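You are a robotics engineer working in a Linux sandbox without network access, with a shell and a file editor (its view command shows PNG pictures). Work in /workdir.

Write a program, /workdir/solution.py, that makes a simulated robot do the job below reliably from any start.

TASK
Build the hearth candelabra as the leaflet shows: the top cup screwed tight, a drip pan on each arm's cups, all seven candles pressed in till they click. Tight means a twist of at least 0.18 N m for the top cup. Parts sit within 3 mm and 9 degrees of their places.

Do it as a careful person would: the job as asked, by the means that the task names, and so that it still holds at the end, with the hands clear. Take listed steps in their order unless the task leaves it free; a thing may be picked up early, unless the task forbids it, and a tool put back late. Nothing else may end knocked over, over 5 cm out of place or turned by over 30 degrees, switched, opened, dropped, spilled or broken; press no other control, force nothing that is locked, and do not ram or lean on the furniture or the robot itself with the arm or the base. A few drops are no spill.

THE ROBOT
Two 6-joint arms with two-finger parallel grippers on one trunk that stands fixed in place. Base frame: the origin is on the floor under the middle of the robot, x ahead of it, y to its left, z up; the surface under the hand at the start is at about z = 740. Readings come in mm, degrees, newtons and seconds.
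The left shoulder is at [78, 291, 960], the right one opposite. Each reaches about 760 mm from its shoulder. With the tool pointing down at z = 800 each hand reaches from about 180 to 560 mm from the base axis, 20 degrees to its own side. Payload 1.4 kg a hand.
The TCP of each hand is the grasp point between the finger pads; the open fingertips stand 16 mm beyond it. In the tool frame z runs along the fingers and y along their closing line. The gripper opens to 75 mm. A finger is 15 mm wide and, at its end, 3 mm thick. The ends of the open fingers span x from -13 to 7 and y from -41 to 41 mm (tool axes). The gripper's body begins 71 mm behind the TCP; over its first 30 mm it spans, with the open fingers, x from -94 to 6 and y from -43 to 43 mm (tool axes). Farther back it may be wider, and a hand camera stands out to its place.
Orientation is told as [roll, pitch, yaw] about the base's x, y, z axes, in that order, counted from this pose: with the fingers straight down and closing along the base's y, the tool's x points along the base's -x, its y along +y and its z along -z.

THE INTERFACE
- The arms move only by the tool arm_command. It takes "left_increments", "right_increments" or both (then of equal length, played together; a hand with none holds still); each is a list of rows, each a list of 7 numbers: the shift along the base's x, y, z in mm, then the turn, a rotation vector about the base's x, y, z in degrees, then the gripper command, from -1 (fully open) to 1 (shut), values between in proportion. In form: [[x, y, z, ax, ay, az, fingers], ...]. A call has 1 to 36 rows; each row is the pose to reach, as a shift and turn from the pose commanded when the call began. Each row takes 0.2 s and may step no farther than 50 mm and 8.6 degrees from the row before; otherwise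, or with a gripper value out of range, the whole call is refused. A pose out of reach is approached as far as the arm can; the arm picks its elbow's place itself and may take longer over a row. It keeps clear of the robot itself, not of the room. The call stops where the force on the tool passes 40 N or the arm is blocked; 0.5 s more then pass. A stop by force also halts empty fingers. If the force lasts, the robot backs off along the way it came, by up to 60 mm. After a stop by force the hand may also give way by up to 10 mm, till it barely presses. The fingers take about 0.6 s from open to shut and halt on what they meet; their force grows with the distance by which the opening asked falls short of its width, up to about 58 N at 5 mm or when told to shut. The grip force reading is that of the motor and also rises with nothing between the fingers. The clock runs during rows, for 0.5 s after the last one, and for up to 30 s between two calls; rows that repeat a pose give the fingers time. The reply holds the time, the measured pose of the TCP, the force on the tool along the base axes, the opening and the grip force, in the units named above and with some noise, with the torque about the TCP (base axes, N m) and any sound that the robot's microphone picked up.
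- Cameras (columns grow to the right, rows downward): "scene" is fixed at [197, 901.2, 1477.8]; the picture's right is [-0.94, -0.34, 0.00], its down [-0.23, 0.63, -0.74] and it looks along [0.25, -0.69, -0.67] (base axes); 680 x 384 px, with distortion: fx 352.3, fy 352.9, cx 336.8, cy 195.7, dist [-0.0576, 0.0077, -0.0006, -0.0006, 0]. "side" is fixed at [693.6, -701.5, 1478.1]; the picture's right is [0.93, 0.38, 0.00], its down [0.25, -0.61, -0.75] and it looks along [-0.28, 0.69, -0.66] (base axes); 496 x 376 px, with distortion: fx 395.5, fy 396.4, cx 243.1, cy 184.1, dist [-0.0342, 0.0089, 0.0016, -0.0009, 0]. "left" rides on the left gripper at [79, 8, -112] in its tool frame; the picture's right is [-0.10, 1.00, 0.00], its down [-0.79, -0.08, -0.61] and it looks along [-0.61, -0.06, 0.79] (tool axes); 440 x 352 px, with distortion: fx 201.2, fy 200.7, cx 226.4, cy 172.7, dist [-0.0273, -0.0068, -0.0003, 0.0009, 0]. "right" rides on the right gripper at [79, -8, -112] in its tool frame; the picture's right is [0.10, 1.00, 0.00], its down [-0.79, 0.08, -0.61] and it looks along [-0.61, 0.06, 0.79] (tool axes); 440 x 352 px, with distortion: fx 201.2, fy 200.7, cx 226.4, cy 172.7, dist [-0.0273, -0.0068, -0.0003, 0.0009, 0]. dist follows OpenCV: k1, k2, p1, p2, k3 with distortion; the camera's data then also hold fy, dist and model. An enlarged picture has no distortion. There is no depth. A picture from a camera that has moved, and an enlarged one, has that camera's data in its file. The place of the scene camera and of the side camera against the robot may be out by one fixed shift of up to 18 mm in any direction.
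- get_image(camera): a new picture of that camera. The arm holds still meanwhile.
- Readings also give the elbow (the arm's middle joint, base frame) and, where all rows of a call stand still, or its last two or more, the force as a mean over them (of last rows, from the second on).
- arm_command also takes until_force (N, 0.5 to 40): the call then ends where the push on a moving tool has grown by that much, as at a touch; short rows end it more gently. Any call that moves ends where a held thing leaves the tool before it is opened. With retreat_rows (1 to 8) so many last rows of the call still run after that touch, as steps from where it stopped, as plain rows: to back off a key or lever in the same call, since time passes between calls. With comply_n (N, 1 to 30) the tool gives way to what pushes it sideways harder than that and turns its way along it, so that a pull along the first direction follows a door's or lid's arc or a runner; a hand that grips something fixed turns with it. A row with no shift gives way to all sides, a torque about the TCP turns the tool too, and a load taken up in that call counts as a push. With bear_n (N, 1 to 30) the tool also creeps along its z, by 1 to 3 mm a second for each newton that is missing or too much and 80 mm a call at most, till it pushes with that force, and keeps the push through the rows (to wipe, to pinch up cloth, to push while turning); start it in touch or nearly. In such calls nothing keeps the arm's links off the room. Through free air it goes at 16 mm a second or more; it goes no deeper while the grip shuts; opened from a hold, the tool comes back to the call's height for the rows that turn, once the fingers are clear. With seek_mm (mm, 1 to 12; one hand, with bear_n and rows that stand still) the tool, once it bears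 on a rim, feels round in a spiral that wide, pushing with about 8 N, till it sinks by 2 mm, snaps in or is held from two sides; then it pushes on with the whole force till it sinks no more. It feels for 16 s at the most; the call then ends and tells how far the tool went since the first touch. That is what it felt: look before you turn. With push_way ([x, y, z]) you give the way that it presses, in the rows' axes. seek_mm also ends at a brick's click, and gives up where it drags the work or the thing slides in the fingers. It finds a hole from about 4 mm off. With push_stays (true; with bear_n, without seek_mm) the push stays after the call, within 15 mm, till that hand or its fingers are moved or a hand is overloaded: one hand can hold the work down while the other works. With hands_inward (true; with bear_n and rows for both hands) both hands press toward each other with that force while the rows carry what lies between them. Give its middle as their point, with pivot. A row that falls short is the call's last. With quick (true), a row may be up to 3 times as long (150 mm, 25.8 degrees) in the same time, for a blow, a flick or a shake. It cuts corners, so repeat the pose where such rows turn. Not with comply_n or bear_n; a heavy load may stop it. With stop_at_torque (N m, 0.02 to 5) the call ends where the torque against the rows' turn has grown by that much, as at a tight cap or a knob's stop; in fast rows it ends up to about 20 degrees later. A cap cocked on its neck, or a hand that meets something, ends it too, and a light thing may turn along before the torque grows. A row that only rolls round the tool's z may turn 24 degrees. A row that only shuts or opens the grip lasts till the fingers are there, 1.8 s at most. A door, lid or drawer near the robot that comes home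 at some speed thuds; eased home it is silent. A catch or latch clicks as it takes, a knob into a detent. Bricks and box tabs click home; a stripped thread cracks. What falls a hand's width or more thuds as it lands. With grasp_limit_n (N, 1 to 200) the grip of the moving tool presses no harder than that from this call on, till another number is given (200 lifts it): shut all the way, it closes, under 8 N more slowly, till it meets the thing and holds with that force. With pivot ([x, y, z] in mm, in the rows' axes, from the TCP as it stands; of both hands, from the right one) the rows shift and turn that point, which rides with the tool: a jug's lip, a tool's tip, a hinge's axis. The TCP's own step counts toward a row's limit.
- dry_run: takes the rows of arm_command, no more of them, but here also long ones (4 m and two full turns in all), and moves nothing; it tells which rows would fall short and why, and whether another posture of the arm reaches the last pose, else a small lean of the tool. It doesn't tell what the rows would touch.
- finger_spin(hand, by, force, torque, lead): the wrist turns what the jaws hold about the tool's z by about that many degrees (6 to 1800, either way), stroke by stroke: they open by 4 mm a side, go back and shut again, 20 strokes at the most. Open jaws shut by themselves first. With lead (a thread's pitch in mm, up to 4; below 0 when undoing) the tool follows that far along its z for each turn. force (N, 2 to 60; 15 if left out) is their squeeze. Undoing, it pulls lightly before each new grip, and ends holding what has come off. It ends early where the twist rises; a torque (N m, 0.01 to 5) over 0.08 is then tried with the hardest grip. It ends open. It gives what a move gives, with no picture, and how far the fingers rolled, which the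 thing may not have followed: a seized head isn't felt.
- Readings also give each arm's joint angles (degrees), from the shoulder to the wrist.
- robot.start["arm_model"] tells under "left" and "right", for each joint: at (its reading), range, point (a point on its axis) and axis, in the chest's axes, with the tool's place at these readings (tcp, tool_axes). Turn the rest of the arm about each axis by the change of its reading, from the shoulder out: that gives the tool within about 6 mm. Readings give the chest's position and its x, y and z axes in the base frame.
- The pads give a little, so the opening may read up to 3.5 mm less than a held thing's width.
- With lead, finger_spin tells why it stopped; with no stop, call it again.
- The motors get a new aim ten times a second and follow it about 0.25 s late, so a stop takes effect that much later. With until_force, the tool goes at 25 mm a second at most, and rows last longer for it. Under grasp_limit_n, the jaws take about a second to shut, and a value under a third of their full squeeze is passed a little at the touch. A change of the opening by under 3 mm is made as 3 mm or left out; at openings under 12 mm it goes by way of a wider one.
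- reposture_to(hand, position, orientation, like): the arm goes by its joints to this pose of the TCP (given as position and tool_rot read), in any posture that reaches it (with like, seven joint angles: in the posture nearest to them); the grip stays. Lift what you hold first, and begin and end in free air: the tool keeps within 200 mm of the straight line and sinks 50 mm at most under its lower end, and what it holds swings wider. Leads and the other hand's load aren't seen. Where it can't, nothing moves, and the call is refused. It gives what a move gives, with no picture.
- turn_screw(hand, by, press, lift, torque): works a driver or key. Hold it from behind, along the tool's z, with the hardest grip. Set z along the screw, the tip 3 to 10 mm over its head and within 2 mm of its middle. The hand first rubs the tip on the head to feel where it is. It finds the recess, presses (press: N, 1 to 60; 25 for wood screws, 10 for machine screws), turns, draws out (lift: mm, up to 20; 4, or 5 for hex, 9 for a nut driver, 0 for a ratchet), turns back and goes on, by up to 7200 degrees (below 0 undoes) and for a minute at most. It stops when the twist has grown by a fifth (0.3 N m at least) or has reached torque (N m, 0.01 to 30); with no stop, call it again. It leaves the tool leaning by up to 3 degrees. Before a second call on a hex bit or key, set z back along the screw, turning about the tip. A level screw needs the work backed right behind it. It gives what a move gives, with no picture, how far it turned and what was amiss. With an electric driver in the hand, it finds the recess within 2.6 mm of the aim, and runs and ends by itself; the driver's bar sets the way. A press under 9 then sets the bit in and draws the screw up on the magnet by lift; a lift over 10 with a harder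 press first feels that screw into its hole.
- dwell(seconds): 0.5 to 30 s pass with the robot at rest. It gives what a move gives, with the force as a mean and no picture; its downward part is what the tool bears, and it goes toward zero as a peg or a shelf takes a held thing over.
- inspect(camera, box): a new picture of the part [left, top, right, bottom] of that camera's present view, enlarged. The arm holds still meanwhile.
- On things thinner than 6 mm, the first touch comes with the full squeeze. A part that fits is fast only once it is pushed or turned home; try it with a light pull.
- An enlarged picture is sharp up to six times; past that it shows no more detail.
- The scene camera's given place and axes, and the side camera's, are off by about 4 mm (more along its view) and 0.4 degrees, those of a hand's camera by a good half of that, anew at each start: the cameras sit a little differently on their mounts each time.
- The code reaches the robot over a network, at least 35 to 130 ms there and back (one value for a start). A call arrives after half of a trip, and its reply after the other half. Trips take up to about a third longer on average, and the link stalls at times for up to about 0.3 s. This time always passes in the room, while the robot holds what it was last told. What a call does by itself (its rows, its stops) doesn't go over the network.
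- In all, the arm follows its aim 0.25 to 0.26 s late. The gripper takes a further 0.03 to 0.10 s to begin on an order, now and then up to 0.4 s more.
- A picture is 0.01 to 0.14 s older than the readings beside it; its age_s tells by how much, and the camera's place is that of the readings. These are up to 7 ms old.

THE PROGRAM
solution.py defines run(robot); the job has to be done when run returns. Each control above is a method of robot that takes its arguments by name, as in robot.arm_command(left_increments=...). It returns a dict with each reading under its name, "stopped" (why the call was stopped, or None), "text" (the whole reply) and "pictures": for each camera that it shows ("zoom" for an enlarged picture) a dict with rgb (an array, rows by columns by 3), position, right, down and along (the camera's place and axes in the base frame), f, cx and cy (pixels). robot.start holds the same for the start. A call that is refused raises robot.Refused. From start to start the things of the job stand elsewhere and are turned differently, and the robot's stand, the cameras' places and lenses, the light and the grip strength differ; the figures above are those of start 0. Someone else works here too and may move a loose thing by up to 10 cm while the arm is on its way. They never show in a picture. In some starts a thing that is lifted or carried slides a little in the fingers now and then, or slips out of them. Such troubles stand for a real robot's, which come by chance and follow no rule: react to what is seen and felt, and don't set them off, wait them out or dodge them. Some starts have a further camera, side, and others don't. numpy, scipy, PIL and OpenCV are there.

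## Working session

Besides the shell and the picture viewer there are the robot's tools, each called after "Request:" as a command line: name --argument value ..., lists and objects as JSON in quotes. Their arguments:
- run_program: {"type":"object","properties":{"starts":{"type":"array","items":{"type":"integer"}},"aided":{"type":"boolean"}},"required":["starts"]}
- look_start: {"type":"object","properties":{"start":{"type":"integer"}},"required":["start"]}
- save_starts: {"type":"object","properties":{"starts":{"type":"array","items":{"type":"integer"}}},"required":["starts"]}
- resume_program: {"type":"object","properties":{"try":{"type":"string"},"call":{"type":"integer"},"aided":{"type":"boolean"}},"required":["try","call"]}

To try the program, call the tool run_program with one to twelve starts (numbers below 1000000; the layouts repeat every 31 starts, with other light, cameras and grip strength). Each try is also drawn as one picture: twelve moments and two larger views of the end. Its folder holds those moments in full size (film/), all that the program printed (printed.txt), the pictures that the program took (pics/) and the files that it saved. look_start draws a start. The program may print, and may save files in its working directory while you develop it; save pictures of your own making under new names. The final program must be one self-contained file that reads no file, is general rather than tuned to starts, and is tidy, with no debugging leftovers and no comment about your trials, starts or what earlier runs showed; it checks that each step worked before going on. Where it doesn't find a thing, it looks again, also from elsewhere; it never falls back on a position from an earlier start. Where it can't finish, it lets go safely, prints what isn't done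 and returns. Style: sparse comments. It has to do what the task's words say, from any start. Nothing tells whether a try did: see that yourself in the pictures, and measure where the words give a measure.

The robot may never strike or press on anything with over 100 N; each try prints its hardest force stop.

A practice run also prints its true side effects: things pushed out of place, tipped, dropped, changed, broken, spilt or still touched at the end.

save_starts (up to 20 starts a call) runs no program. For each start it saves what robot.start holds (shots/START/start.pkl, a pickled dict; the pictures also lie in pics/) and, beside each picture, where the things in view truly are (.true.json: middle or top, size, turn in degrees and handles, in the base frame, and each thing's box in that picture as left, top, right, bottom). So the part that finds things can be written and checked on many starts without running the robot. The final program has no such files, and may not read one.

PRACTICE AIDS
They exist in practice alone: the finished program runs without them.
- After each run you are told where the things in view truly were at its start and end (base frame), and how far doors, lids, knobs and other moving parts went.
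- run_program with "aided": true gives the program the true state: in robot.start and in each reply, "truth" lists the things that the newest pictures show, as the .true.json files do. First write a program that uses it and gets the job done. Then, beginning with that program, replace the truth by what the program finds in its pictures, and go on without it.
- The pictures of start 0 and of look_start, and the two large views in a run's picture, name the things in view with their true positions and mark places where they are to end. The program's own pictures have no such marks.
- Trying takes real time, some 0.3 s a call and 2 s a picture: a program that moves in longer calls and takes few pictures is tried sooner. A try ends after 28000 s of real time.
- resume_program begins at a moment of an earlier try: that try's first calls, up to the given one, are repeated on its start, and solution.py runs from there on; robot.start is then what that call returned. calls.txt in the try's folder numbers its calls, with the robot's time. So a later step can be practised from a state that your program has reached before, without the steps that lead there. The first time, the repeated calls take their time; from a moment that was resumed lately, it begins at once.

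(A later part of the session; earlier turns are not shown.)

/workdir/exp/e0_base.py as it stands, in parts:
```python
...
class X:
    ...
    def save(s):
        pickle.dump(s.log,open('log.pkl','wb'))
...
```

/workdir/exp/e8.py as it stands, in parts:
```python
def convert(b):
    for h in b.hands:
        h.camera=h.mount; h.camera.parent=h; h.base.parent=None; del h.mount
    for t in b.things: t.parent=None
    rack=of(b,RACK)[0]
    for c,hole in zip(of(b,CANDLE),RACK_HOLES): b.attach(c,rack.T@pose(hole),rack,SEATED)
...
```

```bash
cd /workdir && export OMP_NUM_THREADS=1 OPENBLAS_NUM_THREADS=1 && ls runs/047_start1013 runs/047_start1013/film && cat tmp/events.py && head -5 runs/047_start1013/calls.txt && python3 -c "
from PIL import Image
import glob
for f in sorted(glob.glob('runs/047_start1013/film/*'))[-3:]+['runs/047_start1013/film.png']: print(f,Image.open(f).size)"
```

```text
runs/047_start1013:
calls.txt
film
film.png
pics
printed.txt
solution.py

runs/047_start1013/film:
00_0s.png
01_45s.png
02_88s.png
03_164s.png
04_274s.png
05_434s.png
06_607s.png
07_846s.png
08_1049s.png
09_1294s.png
10_1516s.png
11_1804s.png
"""events.py RUN start... : pictures round each recovery of a final-build run -> tmp/ev0.png, ev1.png"""
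import glob,os,sys
from PIL import Image,ImageDraw
rows=[]
for n in sys.argv[2:]:
    d=f'runs/{sys.argv[1]}_start{n}'; L=[l.split() for l in open(d+'/calls.txt') if l[0].isdigit()]
    P=[f for k,f in sorted((int(os.path.basename(f).split('_')[0]),f) for f in glob.glob(d+'/pics/*.png')) if k]
    C=[l for l in L if l[3] in('get_image','inspect')]; assert len(C)==len(P)
    last=None
    for i,l in enumerate(C):
        if l[3]=='get_image':
            if last is not None and float(l[1])-last>25: rows.append((n,[(C[j][0],P[j]) for j in range(i-3,i+2)]))
            last=float(l[1])
W,H=290,232
for part in range((len(rows)+8)//9):
    E=rows[part*9:part*9+9]; S=Image.new('RGB',(5*W,len(E)*H))
    for i,(n,sel) in enumerate(E):
        for j,(k,f) in enumerate(sel):
            im=Image.open(f).convert('RGB').resize((W,H)); ImageDraw.Draw(im).text((4,4),f'{n} call {k}',fill='yellow'); S.paste(im,(j*W,i*H))
    S.save(f'tmp/ev{part}.png')
print(len(rows))
1 0.1 s inspect
2 0.2 s inspect
3 4.7 s arm_command
4 5.5 s reposture_to
5 10.9 s arm_command
runs/047_start1013/film/09_1294s.png (640, 400)
runs/047_start1013/film/10_1516s.png (640, 400)
runs/047_start1013/film/11_1804s.png (640, 400)
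runs/047_start1013/film.png (1280, 1000)
```

View /workdir/runs/047_start1018/film.png

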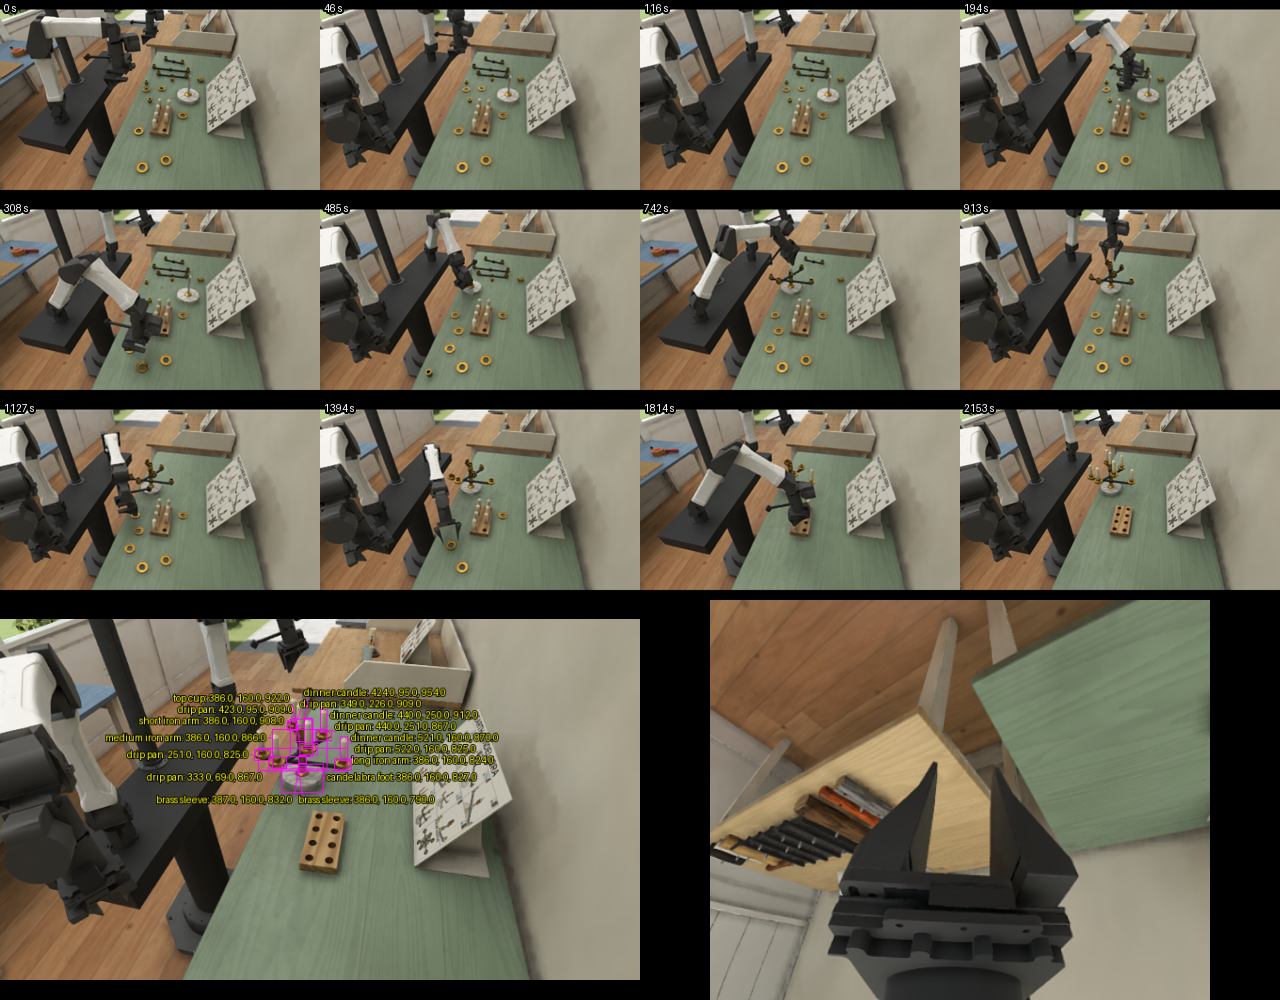

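```bash
cd /workdir && export OMP_NUM_THREADS=1 OPENBLAS_NUM_THREADS=1 && python3 - <<'P'
import glob
from PIL import Image,ImageDraw
D=sorted(glob.glob('runs/047_start*')); S=Image.new('RGB',(1600,1200))
for i,d in enumerate(D):
    im=Image.open(sorted(glob.glob(d+'/film/*.png'))[-1]).convert('RGB'); im=im.crop((200,60,440,300)).resize((400,400),Image.LANCZOS)
    ImageDraw.Draw(im).text((4,4),d[-4:],fill='yellow'); S.paste(im,(i%4*400,i//4*400))
S.save('tmp/ends.png')
P
python3 tmp/events.py 047 1013 1014 1015 1016 1017 1018 1019 1020 1021 1022 1023 1041; grep -hv "^[0-9]* [0-9.]* s [a-z_]*$" runs/047_start*/calls.txt | sort | uniq -c | head -20
```

```text
11
```

View /workdir/tmp/ends.png

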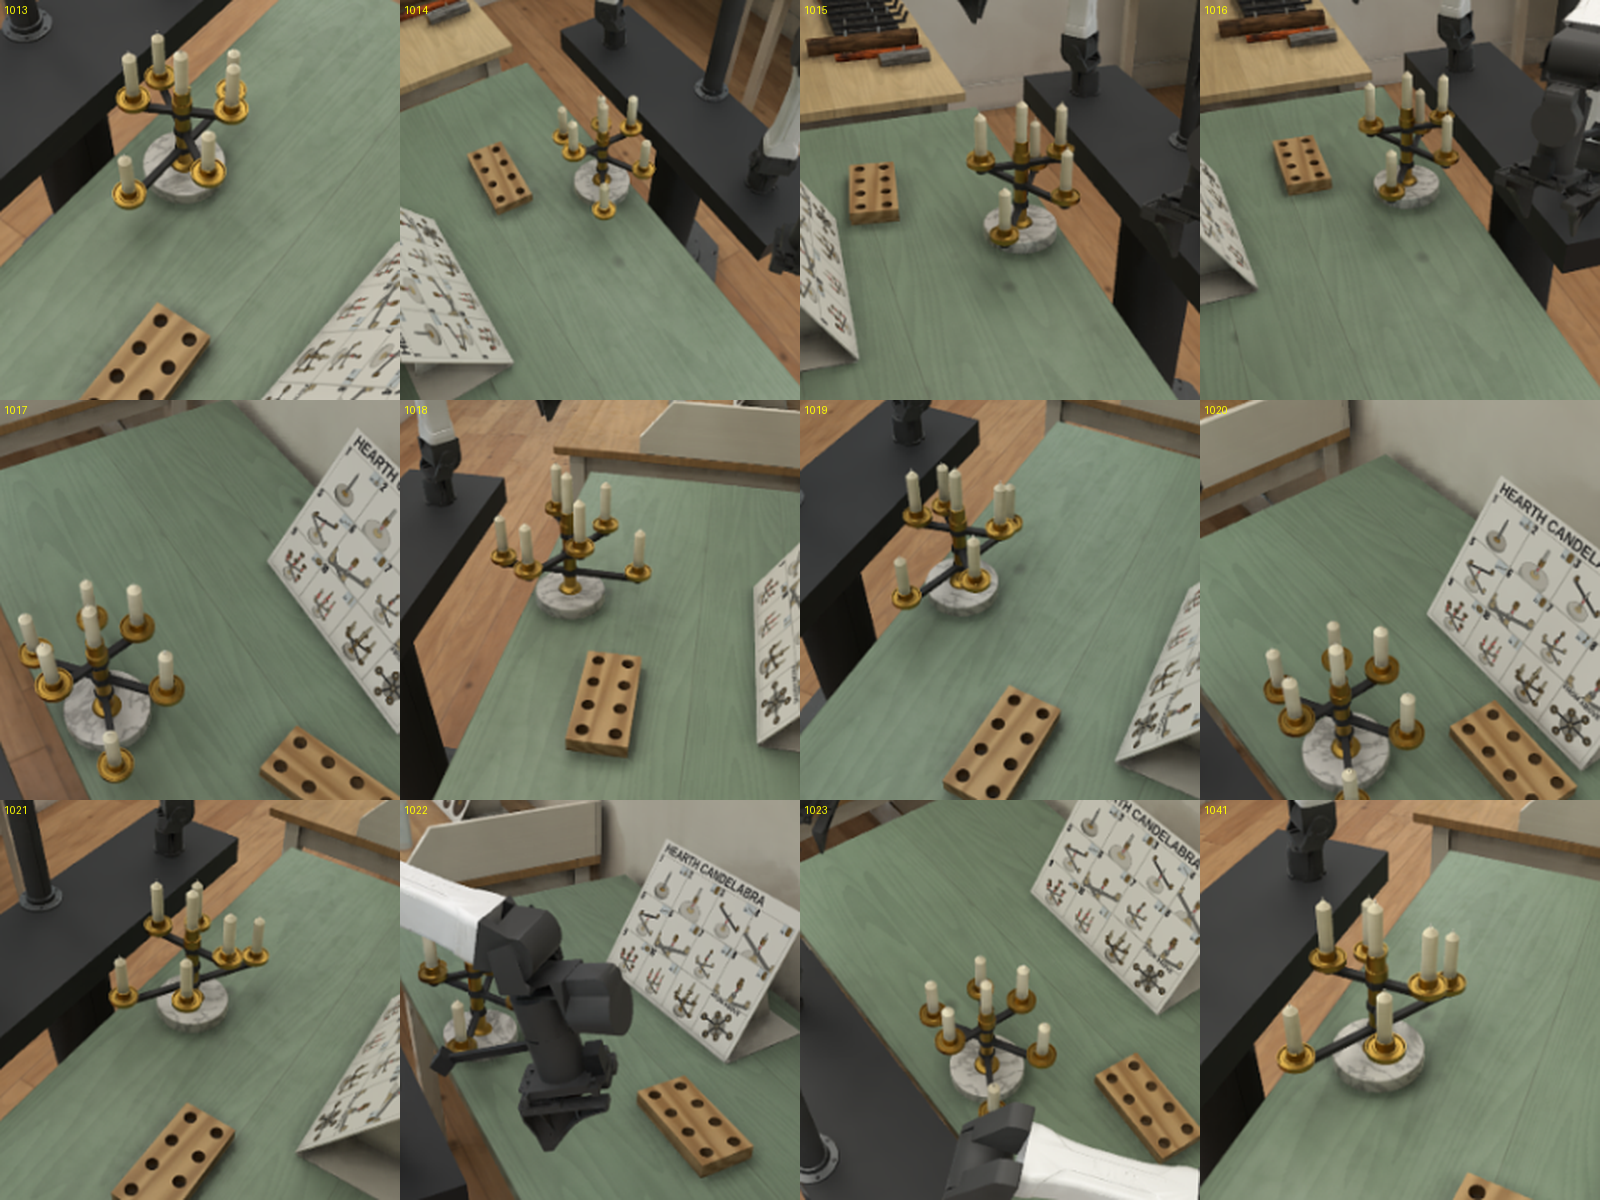

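```bash
cd /workdir && python3 - <<'P'
import glob,os
from PIL import Image,ImageDraw
P=[f for k,f in sorted((int(os.path.basename(f).split('_')[0]),f) for f in glob.glob('runs/047_start1022/pics/*.png'))]
S=Image.new('RGB',(1600,720))
for j,f in enumerate(P[-6:]):
    S.paste(Image.open(f).convert('RGB').resize((266,213)),(j*266,0))
S.paste(Image.open('runs/047_start1022/film.png').convert('RGB').crop((0,600,1280,1000)).resize((1600,500)),(0,220))
S.save('tmp/a.png')
P
```

```text
(no output)
```

View /workdir/tmp/a.png

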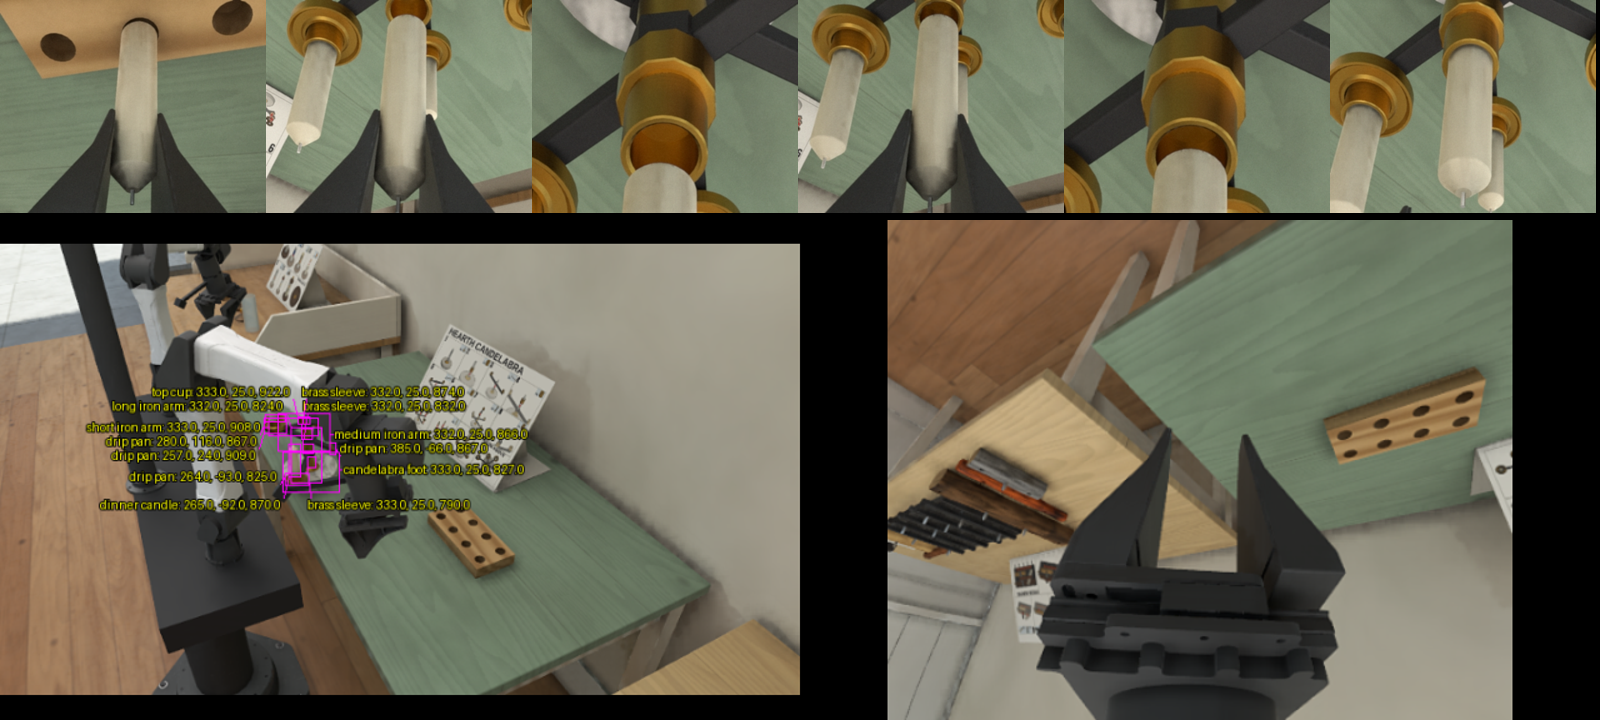

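View /workdir/tmp/ev0.png

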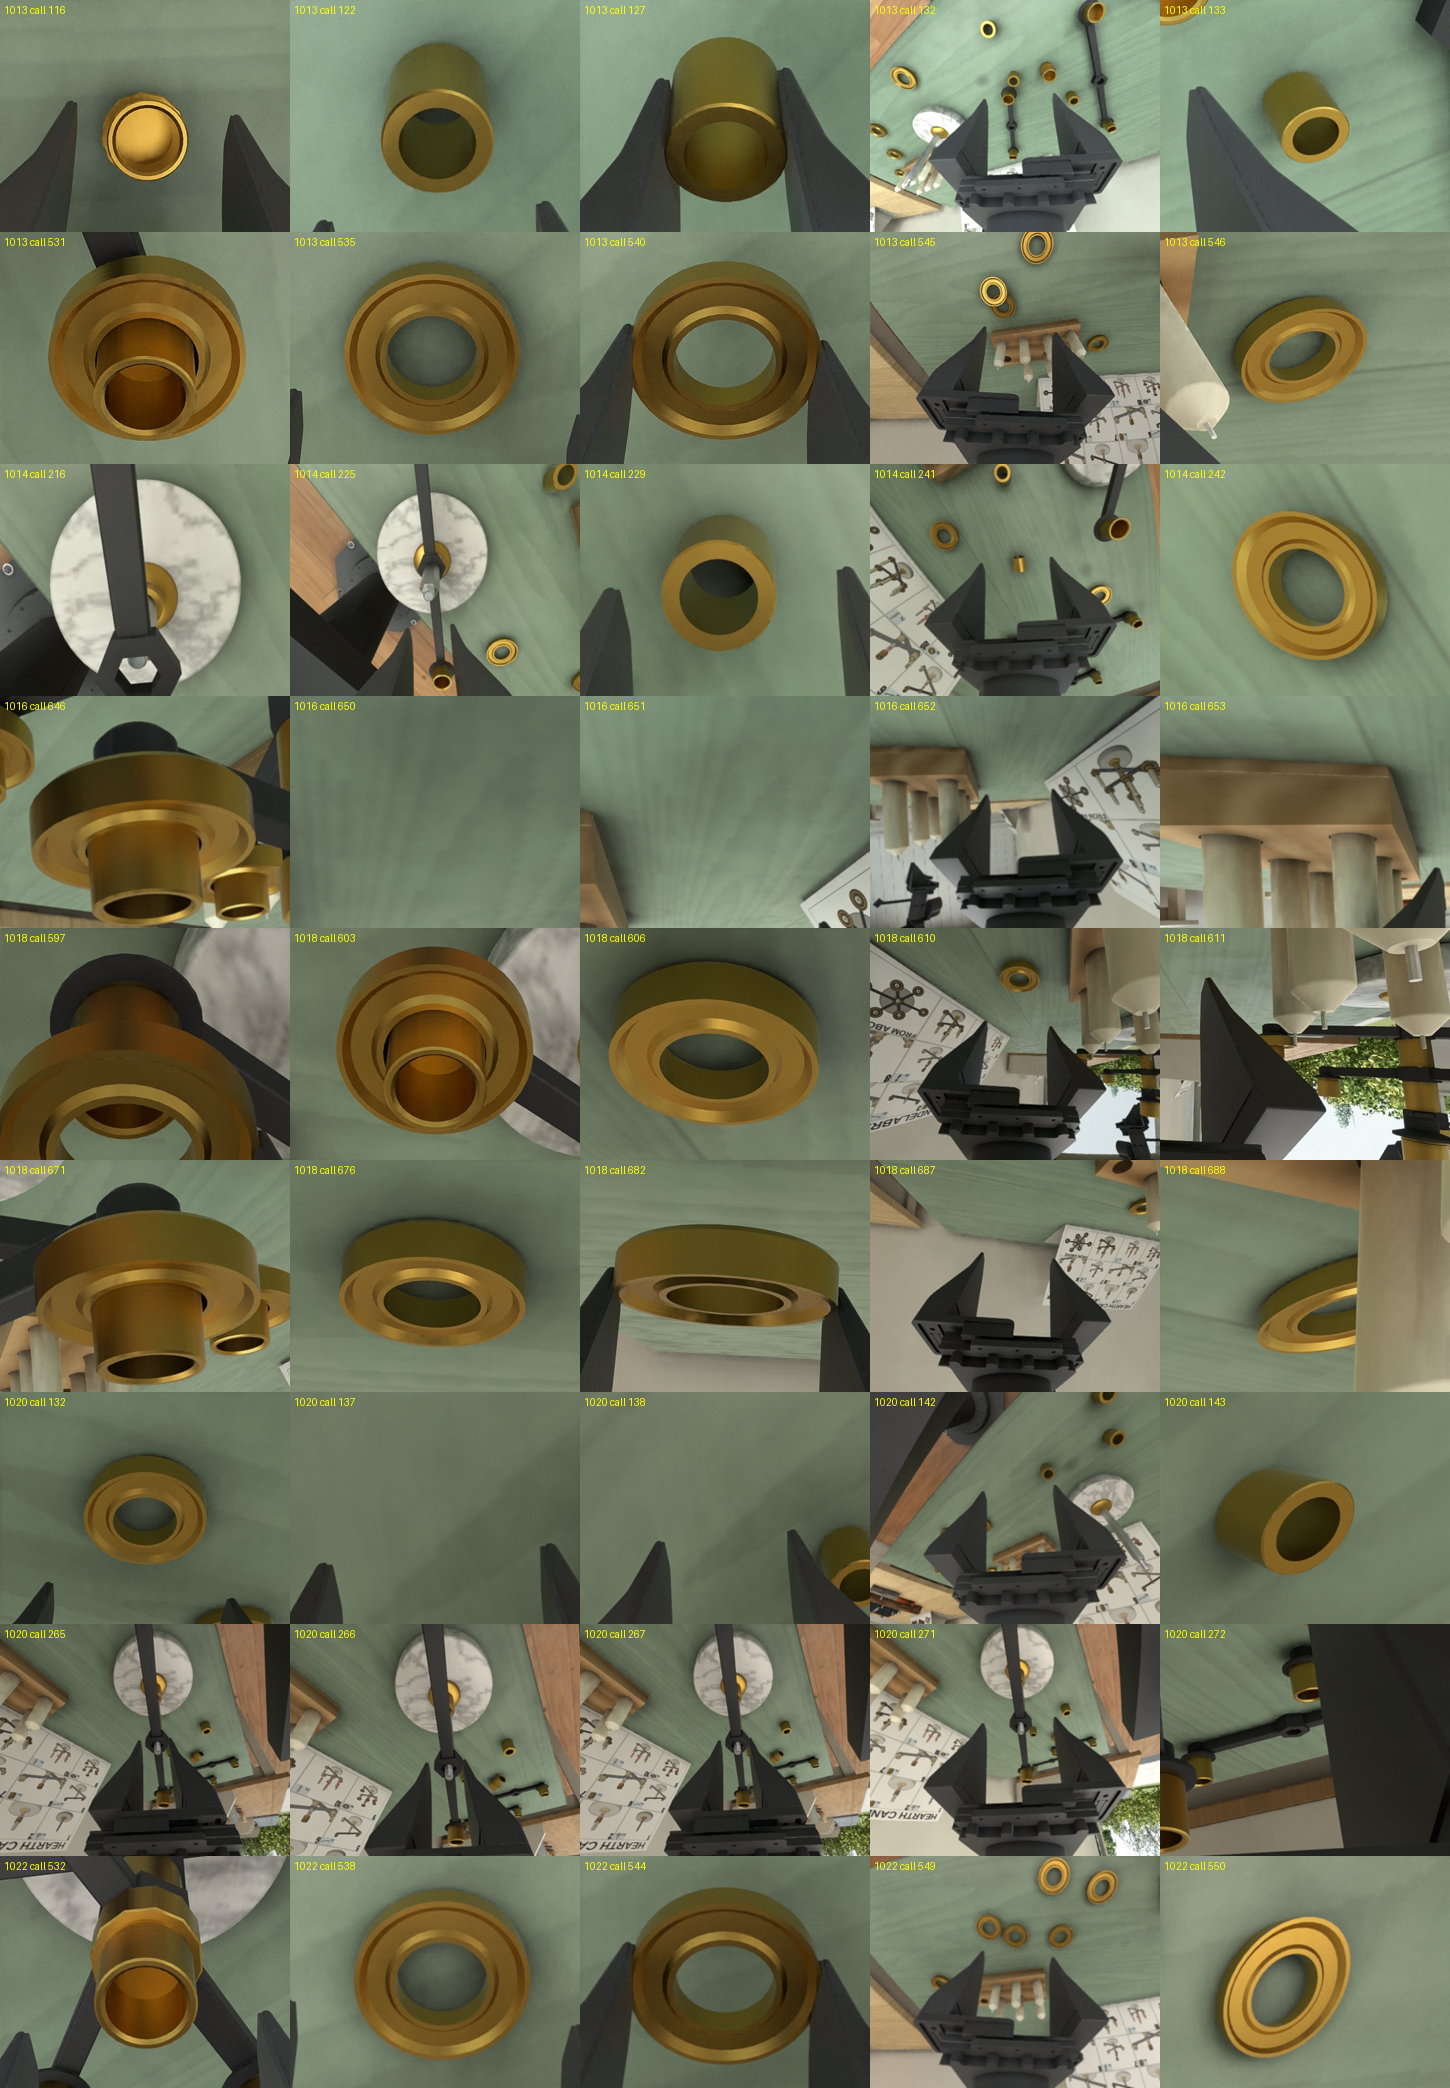

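View /workdir/tmp/ev1.png

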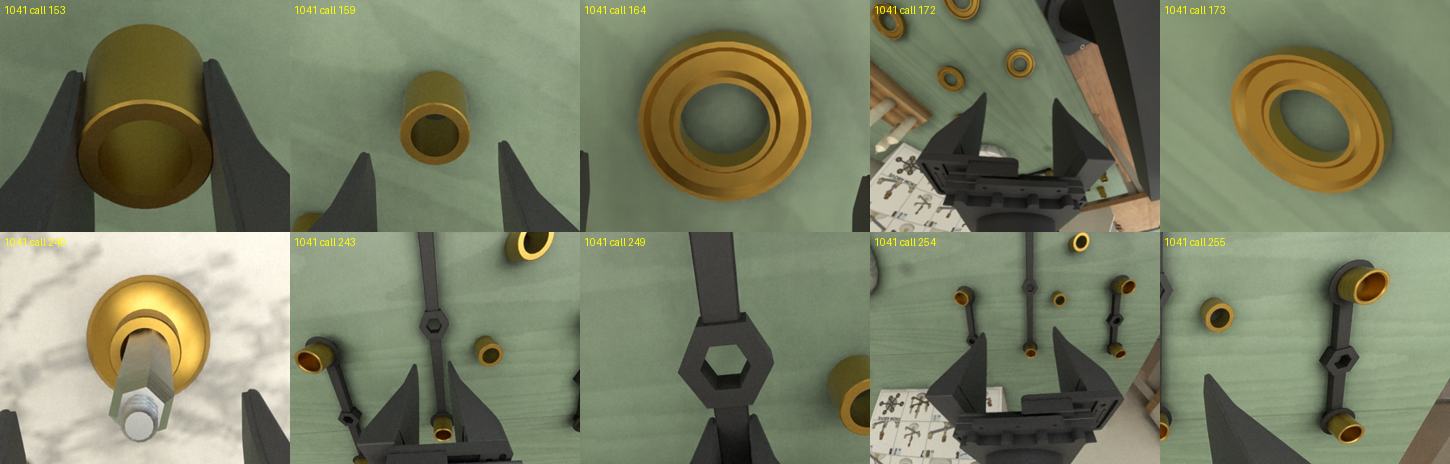

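```bash
cd /workdir && md5sum solution.py
```

```text
f596719294961538c7617fb7243284b4  solution.py
```

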